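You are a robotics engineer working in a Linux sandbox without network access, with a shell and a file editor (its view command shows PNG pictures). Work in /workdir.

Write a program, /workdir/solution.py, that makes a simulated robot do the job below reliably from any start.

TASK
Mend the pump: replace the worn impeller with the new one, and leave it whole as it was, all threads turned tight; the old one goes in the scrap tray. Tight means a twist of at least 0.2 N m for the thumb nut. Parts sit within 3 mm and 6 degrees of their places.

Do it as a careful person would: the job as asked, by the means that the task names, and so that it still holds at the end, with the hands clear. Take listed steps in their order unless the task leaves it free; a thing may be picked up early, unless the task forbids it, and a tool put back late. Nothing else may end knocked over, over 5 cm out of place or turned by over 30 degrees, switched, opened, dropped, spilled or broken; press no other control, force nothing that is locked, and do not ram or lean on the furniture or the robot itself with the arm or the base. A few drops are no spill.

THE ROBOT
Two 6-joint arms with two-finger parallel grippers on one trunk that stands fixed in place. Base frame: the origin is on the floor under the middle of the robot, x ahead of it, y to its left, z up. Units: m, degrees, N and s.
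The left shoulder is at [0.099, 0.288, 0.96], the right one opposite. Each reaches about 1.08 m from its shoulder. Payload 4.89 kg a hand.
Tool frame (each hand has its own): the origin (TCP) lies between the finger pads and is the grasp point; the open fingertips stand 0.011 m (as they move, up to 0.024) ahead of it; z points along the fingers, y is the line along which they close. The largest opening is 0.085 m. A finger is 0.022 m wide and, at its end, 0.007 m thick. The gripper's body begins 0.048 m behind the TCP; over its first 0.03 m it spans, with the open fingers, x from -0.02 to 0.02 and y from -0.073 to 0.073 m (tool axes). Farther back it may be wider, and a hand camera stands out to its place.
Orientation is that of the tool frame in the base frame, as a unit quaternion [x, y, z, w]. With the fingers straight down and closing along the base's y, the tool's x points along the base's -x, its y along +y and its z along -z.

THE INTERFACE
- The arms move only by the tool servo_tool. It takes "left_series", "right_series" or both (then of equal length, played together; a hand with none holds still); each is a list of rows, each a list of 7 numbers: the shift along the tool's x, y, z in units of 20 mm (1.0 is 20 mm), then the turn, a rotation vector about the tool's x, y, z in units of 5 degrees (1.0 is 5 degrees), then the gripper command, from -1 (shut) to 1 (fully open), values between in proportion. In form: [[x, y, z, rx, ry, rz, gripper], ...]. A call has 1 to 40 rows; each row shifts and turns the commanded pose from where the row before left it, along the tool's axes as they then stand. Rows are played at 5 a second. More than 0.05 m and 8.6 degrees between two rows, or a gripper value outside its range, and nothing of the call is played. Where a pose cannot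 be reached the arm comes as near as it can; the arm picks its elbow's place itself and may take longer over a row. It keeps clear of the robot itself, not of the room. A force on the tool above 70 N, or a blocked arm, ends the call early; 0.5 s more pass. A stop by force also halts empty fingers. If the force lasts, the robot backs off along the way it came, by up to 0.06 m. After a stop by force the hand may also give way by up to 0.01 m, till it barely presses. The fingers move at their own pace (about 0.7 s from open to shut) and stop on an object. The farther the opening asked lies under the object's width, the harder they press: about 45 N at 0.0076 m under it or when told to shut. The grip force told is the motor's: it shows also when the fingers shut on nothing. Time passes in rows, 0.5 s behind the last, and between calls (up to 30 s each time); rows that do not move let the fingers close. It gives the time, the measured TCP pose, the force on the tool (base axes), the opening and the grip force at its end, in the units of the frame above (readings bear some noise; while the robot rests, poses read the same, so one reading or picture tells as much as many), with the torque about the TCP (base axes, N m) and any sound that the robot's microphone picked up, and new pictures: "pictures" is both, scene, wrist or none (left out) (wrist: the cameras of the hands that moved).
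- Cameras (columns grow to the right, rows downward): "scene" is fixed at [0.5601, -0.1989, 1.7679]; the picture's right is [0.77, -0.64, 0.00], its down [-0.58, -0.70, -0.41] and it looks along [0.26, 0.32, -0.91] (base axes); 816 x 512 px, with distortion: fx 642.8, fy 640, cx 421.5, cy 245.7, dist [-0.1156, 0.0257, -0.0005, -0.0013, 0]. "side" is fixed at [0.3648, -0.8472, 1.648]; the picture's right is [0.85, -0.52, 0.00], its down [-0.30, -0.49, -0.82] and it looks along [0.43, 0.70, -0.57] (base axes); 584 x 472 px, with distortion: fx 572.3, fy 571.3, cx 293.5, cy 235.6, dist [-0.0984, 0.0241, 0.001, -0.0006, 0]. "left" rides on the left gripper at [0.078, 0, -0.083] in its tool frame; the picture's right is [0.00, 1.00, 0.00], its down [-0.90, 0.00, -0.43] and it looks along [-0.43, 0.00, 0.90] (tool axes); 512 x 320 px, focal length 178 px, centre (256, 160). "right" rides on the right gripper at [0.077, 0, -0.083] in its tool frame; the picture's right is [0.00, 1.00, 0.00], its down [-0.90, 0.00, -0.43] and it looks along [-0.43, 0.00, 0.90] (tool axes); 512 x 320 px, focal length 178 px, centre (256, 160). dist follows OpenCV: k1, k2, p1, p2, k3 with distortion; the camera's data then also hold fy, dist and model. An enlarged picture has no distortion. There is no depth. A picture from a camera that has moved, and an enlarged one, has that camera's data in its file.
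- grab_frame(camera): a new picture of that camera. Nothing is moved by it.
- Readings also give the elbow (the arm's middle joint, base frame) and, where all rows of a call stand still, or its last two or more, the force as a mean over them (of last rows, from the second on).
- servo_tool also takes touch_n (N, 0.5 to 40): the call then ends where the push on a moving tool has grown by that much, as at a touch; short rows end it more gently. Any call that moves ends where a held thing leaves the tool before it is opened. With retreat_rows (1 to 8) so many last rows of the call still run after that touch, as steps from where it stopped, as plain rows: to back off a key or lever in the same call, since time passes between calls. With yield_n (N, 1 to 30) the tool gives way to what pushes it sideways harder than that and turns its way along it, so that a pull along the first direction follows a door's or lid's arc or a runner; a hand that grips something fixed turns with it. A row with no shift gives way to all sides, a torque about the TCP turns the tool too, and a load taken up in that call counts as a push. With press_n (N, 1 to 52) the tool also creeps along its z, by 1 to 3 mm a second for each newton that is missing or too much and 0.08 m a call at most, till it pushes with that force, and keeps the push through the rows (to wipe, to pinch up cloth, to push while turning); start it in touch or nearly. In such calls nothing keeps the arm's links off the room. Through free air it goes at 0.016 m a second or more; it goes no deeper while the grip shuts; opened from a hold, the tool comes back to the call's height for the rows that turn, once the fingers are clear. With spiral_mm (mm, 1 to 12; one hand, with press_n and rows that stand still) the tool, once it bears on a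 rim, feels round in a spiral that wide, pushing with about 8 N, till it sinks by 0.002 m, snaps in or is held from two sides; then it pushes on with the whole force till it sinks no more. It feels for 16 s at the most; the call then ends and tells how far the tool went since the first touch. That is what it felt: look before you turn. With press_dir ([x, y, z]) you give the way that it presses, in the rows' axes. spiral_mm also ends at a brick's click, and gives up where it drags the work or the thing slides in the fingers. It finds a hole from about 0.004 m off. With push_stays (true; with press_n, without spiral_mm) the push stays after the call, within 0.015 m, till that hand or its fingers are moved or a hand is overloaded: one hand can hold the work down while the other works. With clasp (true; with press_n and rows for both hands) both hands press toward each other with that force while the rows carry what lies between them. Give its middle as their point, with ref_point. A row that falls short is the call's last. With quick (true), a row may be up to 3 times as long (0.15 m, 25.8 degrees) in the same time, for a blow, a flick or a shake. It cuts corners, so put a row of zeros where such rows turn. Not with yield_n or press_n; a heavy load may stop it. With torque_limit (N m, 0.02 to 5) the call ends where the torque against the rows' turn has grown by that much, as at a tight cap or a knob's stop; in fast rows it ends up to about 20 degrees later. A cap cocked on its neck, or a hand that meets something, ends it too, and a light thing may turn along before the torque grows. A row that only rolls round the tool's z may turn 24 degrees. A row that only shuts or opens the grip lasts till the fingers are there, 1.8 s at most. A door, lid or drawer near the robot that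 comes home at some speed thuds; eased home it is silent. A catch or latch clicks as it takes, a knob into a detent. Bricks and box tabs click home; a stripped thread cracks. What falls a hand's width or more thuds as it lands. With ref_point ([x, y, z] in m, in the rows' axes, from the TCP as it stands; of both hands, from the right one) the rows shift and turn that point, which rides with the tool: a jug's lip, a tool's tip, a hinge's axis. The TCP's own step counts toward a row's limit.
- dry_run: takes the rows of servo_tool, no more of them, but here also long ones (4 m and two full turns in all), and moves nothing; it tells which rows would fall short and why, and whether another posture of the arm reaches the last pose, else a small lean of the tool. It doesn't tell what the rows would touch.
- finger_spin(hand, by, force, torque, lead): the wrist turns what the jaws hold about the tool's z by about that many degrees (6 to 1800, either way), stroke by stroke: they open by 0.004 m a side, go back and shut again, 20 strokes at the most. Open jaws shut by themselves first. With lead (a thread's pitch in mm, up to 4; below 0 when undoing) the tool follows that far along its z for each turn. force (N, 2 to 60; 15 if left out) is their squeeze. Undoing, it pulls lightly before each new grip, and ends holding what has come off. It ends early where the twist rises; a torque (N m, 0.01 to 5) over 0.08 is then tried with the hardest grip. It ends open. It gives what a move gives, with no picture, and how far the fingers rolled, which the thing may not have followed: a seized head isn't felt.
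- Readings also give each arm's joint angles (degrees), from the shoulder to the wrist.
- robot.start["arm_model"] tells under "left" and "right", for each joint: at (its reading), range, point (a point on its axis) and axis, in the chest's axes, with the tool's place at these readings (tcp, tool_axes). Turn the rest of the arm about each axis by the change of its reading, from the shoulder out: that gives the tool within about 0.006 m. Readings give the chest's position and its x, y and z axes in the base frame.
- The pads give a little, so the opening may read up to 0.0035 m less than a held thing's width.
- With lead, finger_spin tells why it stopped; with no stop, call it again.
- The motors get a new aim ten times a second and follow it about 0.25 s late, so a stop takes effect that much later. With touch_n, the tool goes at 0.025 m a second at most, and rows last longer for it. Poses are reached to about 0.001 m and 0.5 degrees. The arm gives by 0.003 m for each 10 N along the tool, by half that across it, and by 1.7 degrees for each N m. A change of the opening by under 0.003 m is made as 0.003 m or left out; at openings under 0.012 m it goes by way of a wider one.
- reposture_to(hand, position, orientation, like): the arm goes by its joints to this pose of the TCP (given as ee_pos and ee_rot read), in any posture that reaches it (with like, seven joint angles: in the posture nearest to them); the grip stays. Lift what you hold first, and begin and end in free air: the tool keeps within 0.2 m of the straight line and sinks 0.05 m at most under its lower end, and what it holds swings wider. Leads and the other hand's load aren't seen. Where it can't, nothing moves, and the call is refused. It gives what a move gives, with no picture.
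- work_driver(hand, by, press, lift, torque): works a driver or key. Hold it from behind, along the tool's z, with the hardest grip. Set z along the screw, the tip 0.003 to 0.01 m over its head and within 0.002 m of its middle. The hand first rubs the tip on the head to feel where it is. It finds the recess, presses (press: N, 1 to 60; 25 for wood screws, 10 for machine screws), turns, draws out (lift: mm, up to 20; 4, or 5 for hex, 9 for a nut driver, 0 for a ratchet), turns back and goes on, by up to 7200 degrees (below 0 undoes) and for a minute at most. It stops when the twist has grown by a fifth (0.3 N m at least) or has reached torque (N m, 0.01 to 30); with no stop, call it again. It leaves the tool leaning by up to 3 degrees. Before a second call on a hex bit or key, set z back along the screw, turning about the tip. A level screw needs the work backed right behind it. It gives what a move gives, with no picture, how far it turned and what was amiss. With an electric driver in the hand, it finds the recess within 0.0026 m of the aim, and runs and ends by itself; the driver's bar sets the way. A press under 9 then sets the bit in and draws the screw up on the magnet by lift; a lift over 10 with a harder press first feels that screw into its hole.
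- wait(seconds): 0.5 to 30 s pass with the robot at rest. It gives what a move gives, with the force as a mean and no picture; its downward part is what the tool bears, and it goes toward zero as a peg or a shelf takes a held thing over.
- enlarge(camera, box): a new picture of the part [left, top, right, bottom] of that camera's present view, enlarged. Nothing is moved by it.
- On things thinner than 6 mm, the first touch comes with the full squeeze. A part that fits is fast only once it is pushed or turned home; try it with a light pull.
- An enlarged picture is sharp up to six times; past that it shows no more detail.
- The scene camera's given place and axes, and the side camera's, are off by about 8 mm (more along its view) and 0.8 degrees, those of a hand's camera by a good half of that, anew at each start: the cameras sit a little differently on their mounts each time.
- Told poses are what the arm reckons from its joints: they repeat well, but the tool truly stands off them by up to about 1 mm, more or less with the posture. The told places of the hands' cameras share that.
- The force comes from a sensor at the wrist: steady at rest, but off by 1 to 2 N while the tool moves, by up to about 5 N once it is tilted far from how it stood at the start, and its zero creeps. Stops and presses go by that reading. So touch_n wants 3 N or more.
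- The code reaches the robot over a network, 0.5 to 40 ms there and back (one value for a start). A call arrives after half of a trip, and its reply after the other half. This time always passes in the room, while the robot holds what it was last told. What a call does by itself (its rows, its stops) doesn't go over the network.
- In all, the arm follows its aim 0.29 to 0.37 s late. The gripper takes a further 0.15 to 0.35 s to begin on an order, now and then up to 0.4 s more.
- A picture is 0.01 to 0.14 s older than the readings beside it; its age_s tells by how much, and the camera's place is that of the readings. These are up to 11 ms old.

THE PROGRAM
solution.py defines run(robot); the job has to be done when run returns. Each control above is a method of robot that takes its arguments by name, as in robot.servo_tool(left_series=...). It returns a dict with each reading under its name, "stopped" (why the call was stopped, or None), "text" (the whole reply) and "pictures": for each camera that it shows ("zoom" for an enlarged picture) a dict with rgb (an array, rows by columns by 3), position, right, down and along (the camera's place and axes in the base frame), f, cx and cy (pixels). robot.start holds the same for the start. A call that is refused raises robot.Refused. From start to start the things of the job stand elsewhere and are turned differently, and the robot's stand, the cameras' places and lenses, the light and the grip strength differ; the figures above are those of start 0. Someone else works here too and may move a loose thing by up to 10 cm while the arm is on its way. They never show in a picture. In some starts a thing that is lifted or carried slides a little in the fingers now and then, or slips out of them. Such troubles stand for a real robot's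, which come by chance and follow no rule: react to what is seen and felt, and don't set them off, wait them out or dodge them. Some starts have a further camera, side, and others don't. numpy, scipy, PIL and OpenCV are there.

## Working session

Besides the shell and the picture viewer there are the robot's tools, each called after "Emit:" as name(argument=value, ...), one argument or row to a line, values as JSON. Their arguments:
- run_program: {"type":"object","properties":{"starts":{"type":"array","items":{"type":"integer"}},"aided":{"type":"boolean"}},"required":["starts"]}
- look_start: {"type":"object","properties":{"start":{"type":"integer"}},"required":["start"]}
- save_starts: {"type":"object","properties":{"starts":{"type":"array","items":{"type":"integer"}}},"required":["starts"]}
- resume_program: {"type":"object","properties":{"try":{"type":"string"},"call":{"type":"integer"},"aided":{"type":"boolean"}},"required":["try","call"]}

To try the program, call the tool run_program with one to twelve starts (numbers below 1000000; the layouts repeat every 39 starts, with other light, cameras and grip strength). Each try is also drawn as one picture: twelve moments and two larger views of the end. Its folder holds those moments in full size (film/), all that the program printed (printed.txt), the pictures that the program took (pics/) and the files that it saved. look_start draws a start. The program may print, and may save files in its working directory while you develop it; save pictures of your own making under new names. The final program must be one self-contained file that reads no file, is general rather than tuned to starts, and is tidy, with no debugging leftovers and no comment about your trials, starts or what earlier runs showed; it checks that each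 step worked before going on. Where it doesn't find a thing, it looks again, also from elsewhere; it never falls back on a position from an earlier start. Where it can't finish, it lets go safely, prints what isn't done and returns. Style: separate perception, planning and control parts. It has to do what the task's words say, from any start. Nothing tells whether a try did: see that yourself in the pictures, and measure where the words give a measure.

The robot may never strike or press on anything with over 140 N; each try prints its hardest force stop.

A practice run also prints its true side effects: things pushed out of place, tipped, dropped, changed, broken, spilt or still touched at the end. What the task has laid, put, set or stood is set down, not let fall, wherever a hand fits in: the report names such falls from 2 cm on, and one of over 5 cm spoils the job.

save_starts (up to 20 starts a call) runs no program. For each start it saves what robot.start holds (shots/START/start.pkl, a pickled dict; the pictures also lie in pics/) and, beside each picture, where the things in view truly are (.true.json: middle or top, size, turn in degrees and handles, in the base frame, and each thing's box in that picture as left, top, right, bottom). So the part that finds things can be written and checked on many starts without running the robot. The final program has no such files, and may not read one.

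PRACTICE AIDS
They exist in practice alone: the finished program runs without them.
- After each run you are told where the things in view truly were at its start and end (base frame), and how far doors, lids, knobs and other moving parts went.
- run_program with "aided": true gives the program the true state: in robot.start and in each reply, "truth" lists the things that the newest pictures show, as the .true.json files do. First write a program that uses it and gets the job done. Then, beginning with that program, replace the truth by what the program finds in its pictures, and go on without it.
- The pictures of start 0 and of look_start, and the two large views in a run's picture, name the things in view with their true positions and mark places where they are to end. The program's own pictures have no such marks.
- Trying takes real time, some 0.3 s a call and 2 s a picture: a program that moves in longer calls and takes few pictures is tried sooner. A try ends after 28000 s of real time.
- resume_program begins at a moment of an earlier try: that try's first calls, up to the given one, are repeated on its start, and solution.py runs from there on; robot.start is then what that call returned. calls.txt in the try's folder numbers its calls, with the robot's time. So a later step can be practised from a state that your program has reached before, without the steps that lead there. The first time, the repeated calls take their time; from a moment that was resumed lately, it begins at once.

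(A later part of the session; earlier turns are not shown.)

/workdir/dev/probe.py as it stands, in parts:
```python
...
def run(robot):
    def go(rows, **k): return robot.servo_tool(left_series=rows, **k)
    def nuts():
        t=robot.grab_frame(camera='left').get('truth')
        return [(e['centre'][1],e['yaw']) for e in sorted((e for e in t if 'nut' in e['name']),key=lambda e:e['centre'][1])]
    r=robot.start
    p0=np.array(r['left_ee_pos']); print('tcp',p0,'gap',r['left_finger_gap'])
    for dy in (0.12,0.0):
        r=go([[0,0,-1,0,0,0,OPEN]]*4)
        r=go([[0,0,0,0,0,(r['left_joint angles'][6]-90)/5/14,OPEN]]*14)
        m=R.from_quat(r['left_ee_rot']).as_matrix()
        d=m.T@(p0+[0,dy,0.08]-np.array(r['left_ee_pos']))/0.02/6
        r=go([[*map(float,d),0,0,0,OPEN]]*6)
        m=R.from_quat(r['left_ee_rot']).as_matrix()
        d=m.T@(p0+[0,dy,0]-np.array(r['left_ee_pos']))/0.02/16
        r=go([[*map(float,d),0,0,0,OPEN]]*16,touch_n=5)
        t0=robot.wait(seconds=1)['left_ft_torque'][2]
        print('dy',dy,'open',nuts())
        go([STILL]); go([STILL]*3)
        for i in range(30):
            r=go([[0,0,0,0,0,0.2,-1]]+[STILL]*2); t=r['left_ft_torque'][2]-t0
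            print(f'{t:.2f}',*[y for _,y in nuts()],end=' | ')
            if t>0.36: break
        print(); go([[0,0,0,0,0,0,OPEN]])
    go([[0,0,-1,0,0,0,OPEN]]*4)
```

View /tmp/end.png

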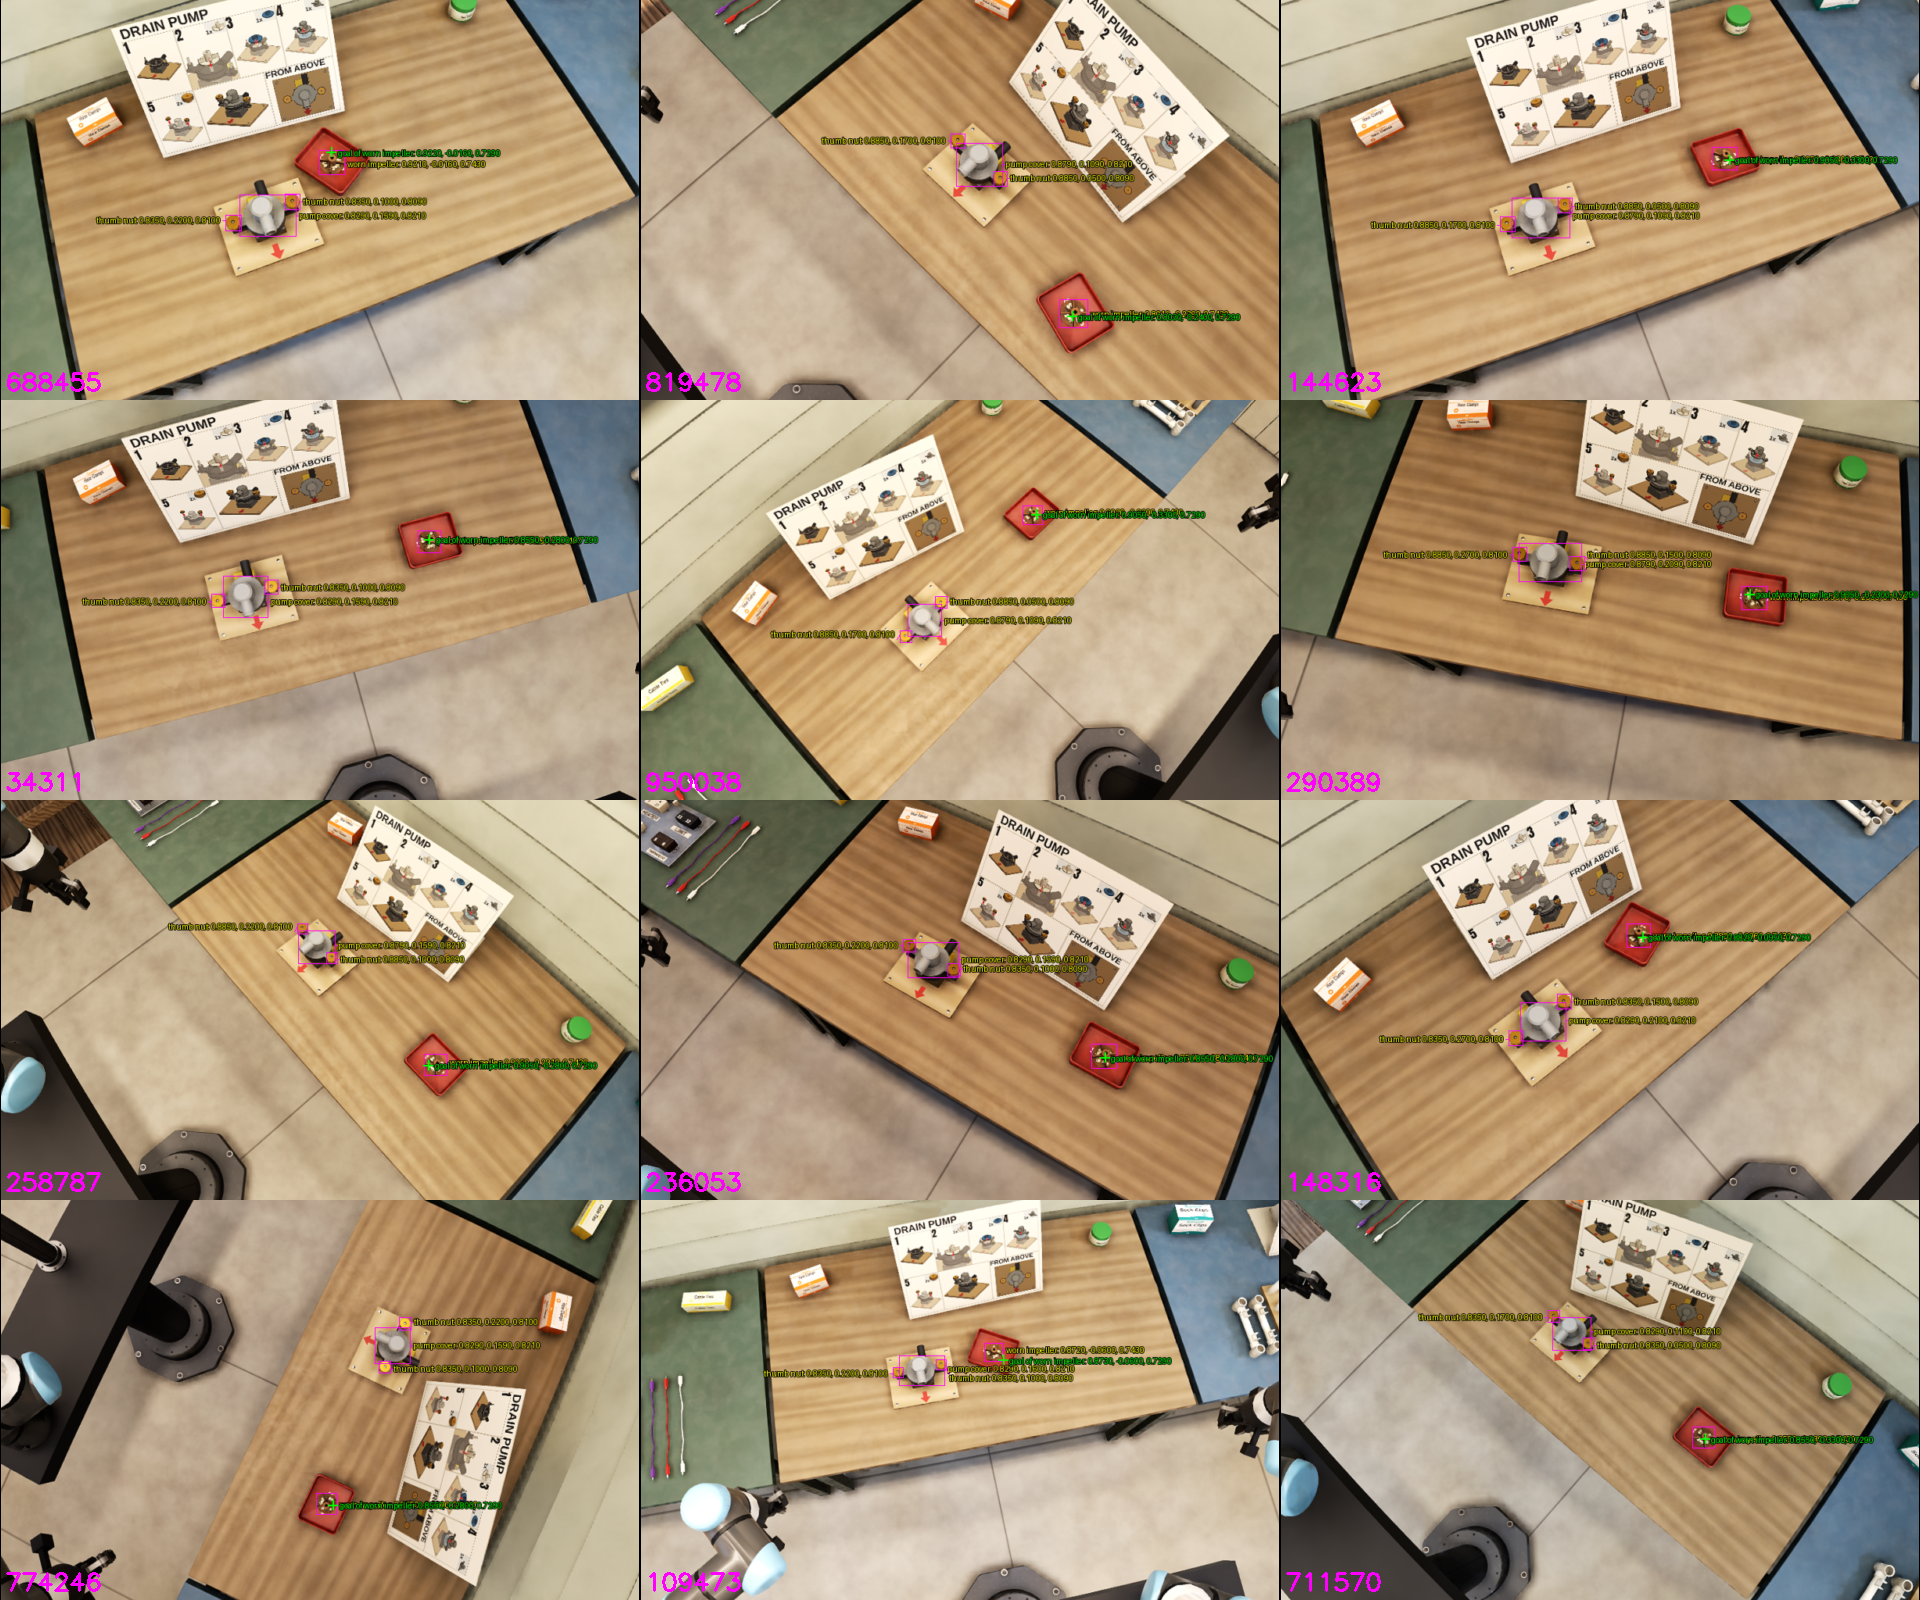

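View /tmp/m.png

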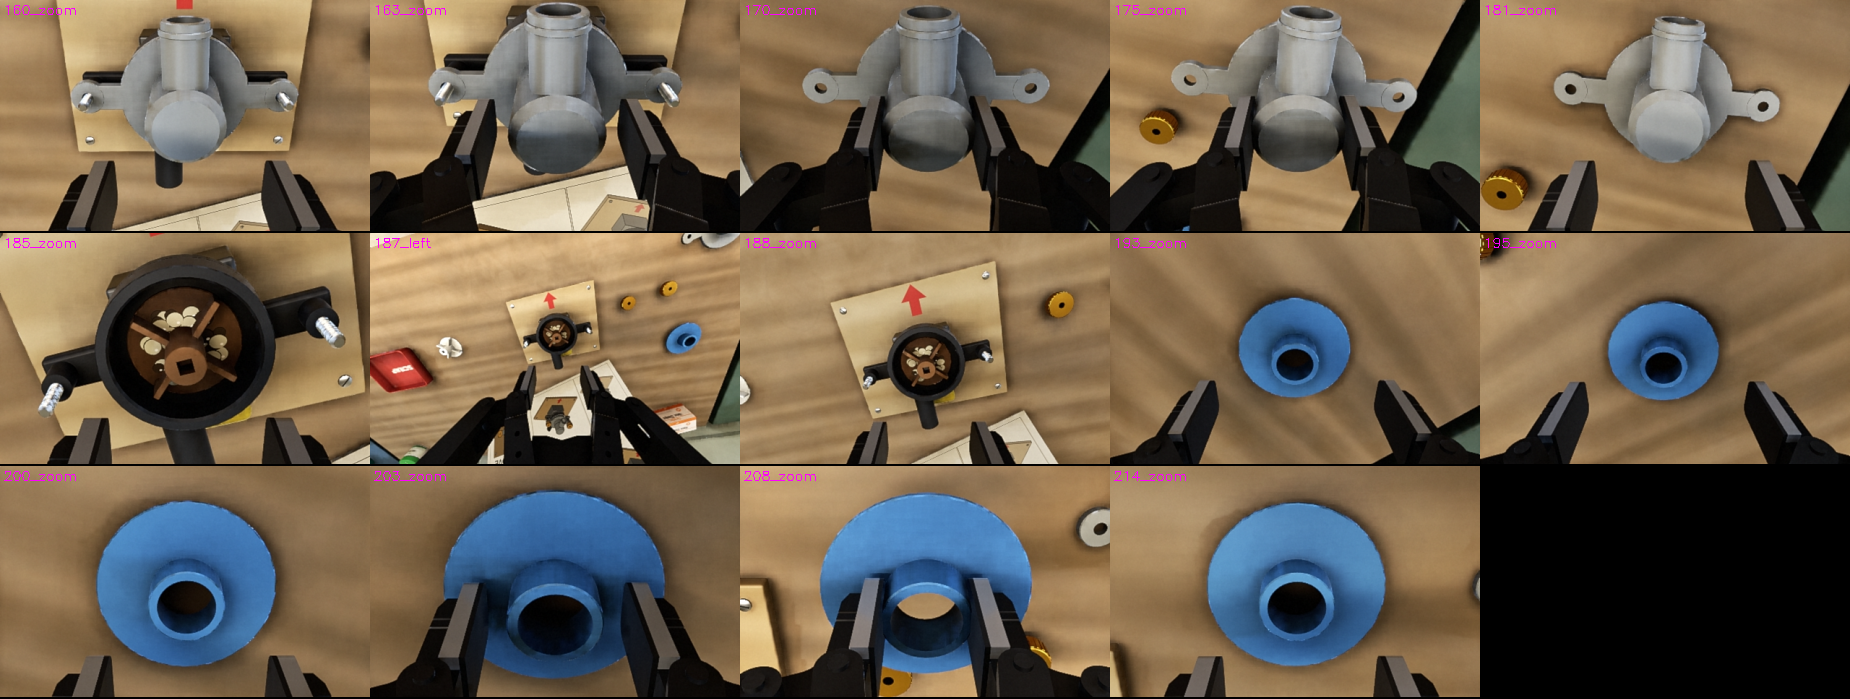

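```bash
cd /workdir && sed "s/p0=np.array(r\['left_ee_pos'\]);/p0=np.array([*r['left_ee_pos'][:2],0.8305]);/; s/go(\[STILL\]); go(\[STILL\]\*3)/go([STILL]); print('gap',go([STILL]*3)['left_finger_gap'])/" dev/probe.py > solution.py && grep -n "p0=" solution.py
```

```text
11:    p0=np.array([*r['left_ee_pos'][:2],0.8305]); print('tcp',p0,'gap',r['left_finger_gap'])
```

Emit:
resume_program(
  try="042_start950038",
  call=446,
  aided=true,
)

```text
start 950038: the program ran to its end; ended at 933 s after 121 calls; force stops 0; side effects: none; picture: runs/043_start950038/film.png
truly, at the start (base frame, m): new impeller middle [0.761, -0.033, 0.739], turned 20.0 degrees; pump cover middle [0.879, 0.11, 0.821], turned -90.0 degrees; thumb nut middle [0.885, 0.17, 0.809], turned -90.0 degrees; thumb nut middle [0.885, 0.05, 0.809], turned -90.0 degrees; scrap tray top [0.905, -0.33, 0.729], turned -90.0 degrees
truly, at the end (base frame, m): new impeller middle [0.885, 0.109, 0.791], turned 90.0 degrees; pump cover middle [0.879, 0.11, 0.821], turned -90.0 degrees; thumb nut middle [0.885, 0.17, 0.81], turned -11.0 degrees; thumb nut middle [0.885, 0.05, 0.809], turned 124.0 degrees; worn impeller middle [0.902, -0.33, 0.743], turned -90.0 degrees; scrap tray top [0.905, -0.33, 0.729], turned -90.0 degrees; leaflet middle [1.158, 0.02, 0.858], turned -106.0 degrees; scrap tray middle [0.905, -0.33, 0.737], turned -90.0 degrees
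tcp [0.8851 0.0501 0.8305] gap 0.0353
dy 0.12 open [(0.05, 124.0), (0.17, 12.0)]
gap 0.0265
0.16 124.0 12.0 | 0.17 124.0 12.0 | 0.20 124.0 11.0 | 0.21 124.0 11.0 | 0.28 124.0 10.0 | 0.28 124.0 10.0 | 0.30 124.0 9.0 | 0.29 124.0 9.0 | 0.32 124.0 8.0 | 0.31 124.0 7.0 | 0.35 124.0 7.0 | 0.33 124.0 6.0 | 0.33 124.0 5.0 | 0.29 124.0 4.0 | 0.29 124.0 3.0 | 0.32 124.0 2.0 | 0.31 124.0 1.0 | 0.32 124.0 0.0 | 0.33 124.0 -1.0 | 0.31 124.0 -2.0 | 0.30 124.0 -3.0 | 0.32 124.0 -4.0 | 0.33 124.0 -5.0 | 0.30 124.0 -6.0 | 0.32 124.0 -7.0 | 0.33 124.0 -7.0 | 0.36 124.0 -8.0 | 0.31 124.0 -9.0 | 0.33 124.0 -10.0 | 0.33 124.0 -11.0 | 
dy 0.0 open [(0.05, 124.0), (0.17, -11.0)]
gap 0.0269
0.28 124.0 -11.0 | 0.15 124.0 -11.0 | 0.20 124.0 -11.0 | 0.26 124.0 -11.0 | 0.24 124.0 -11.0 | 0.22 124.0 -11.0 | 0.18 124.0 -11.0 | 0.18 124.0 -11.0 | 0.14 124.0 -11.0 | 0.11 124.0 -11.0 | 0.14 124.0 -11.0 | 0.06 124.0 -11.0 | 0.08 124.0 -11.0 | 0.01 124.0 -11.0 | 0.05 124.0 -11.0 | 0.07 124.0 -11.0 | 0.13 124.0 -11.0 | 0.17 124.0 -11.0 | 0.29 124.0 -11.0 | 0.31 124.0 -11.0 | 0.39 124.0 -11.0 |
```

```bash
cd /workdir && cp dev/final_042.py solution.py && md5sum solution.py runs/042_start711570/solution.py && python3 -c "import ast;ast.parse(open('solution.py').read())" && grep -nE "open\(|truth|pickle|imwrite|start[0-9]|trial|debug" solution.py
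```

```text
6da173edbb12fa3ad3766ba3ec0ee868  solution.py
6da173edbb12fa3ad3766ba3ec0ee868  runs/042_start711570/solution.py
294:        """Pixels of these points; mount is a trial change of the camera's pose in its own axes."""
```

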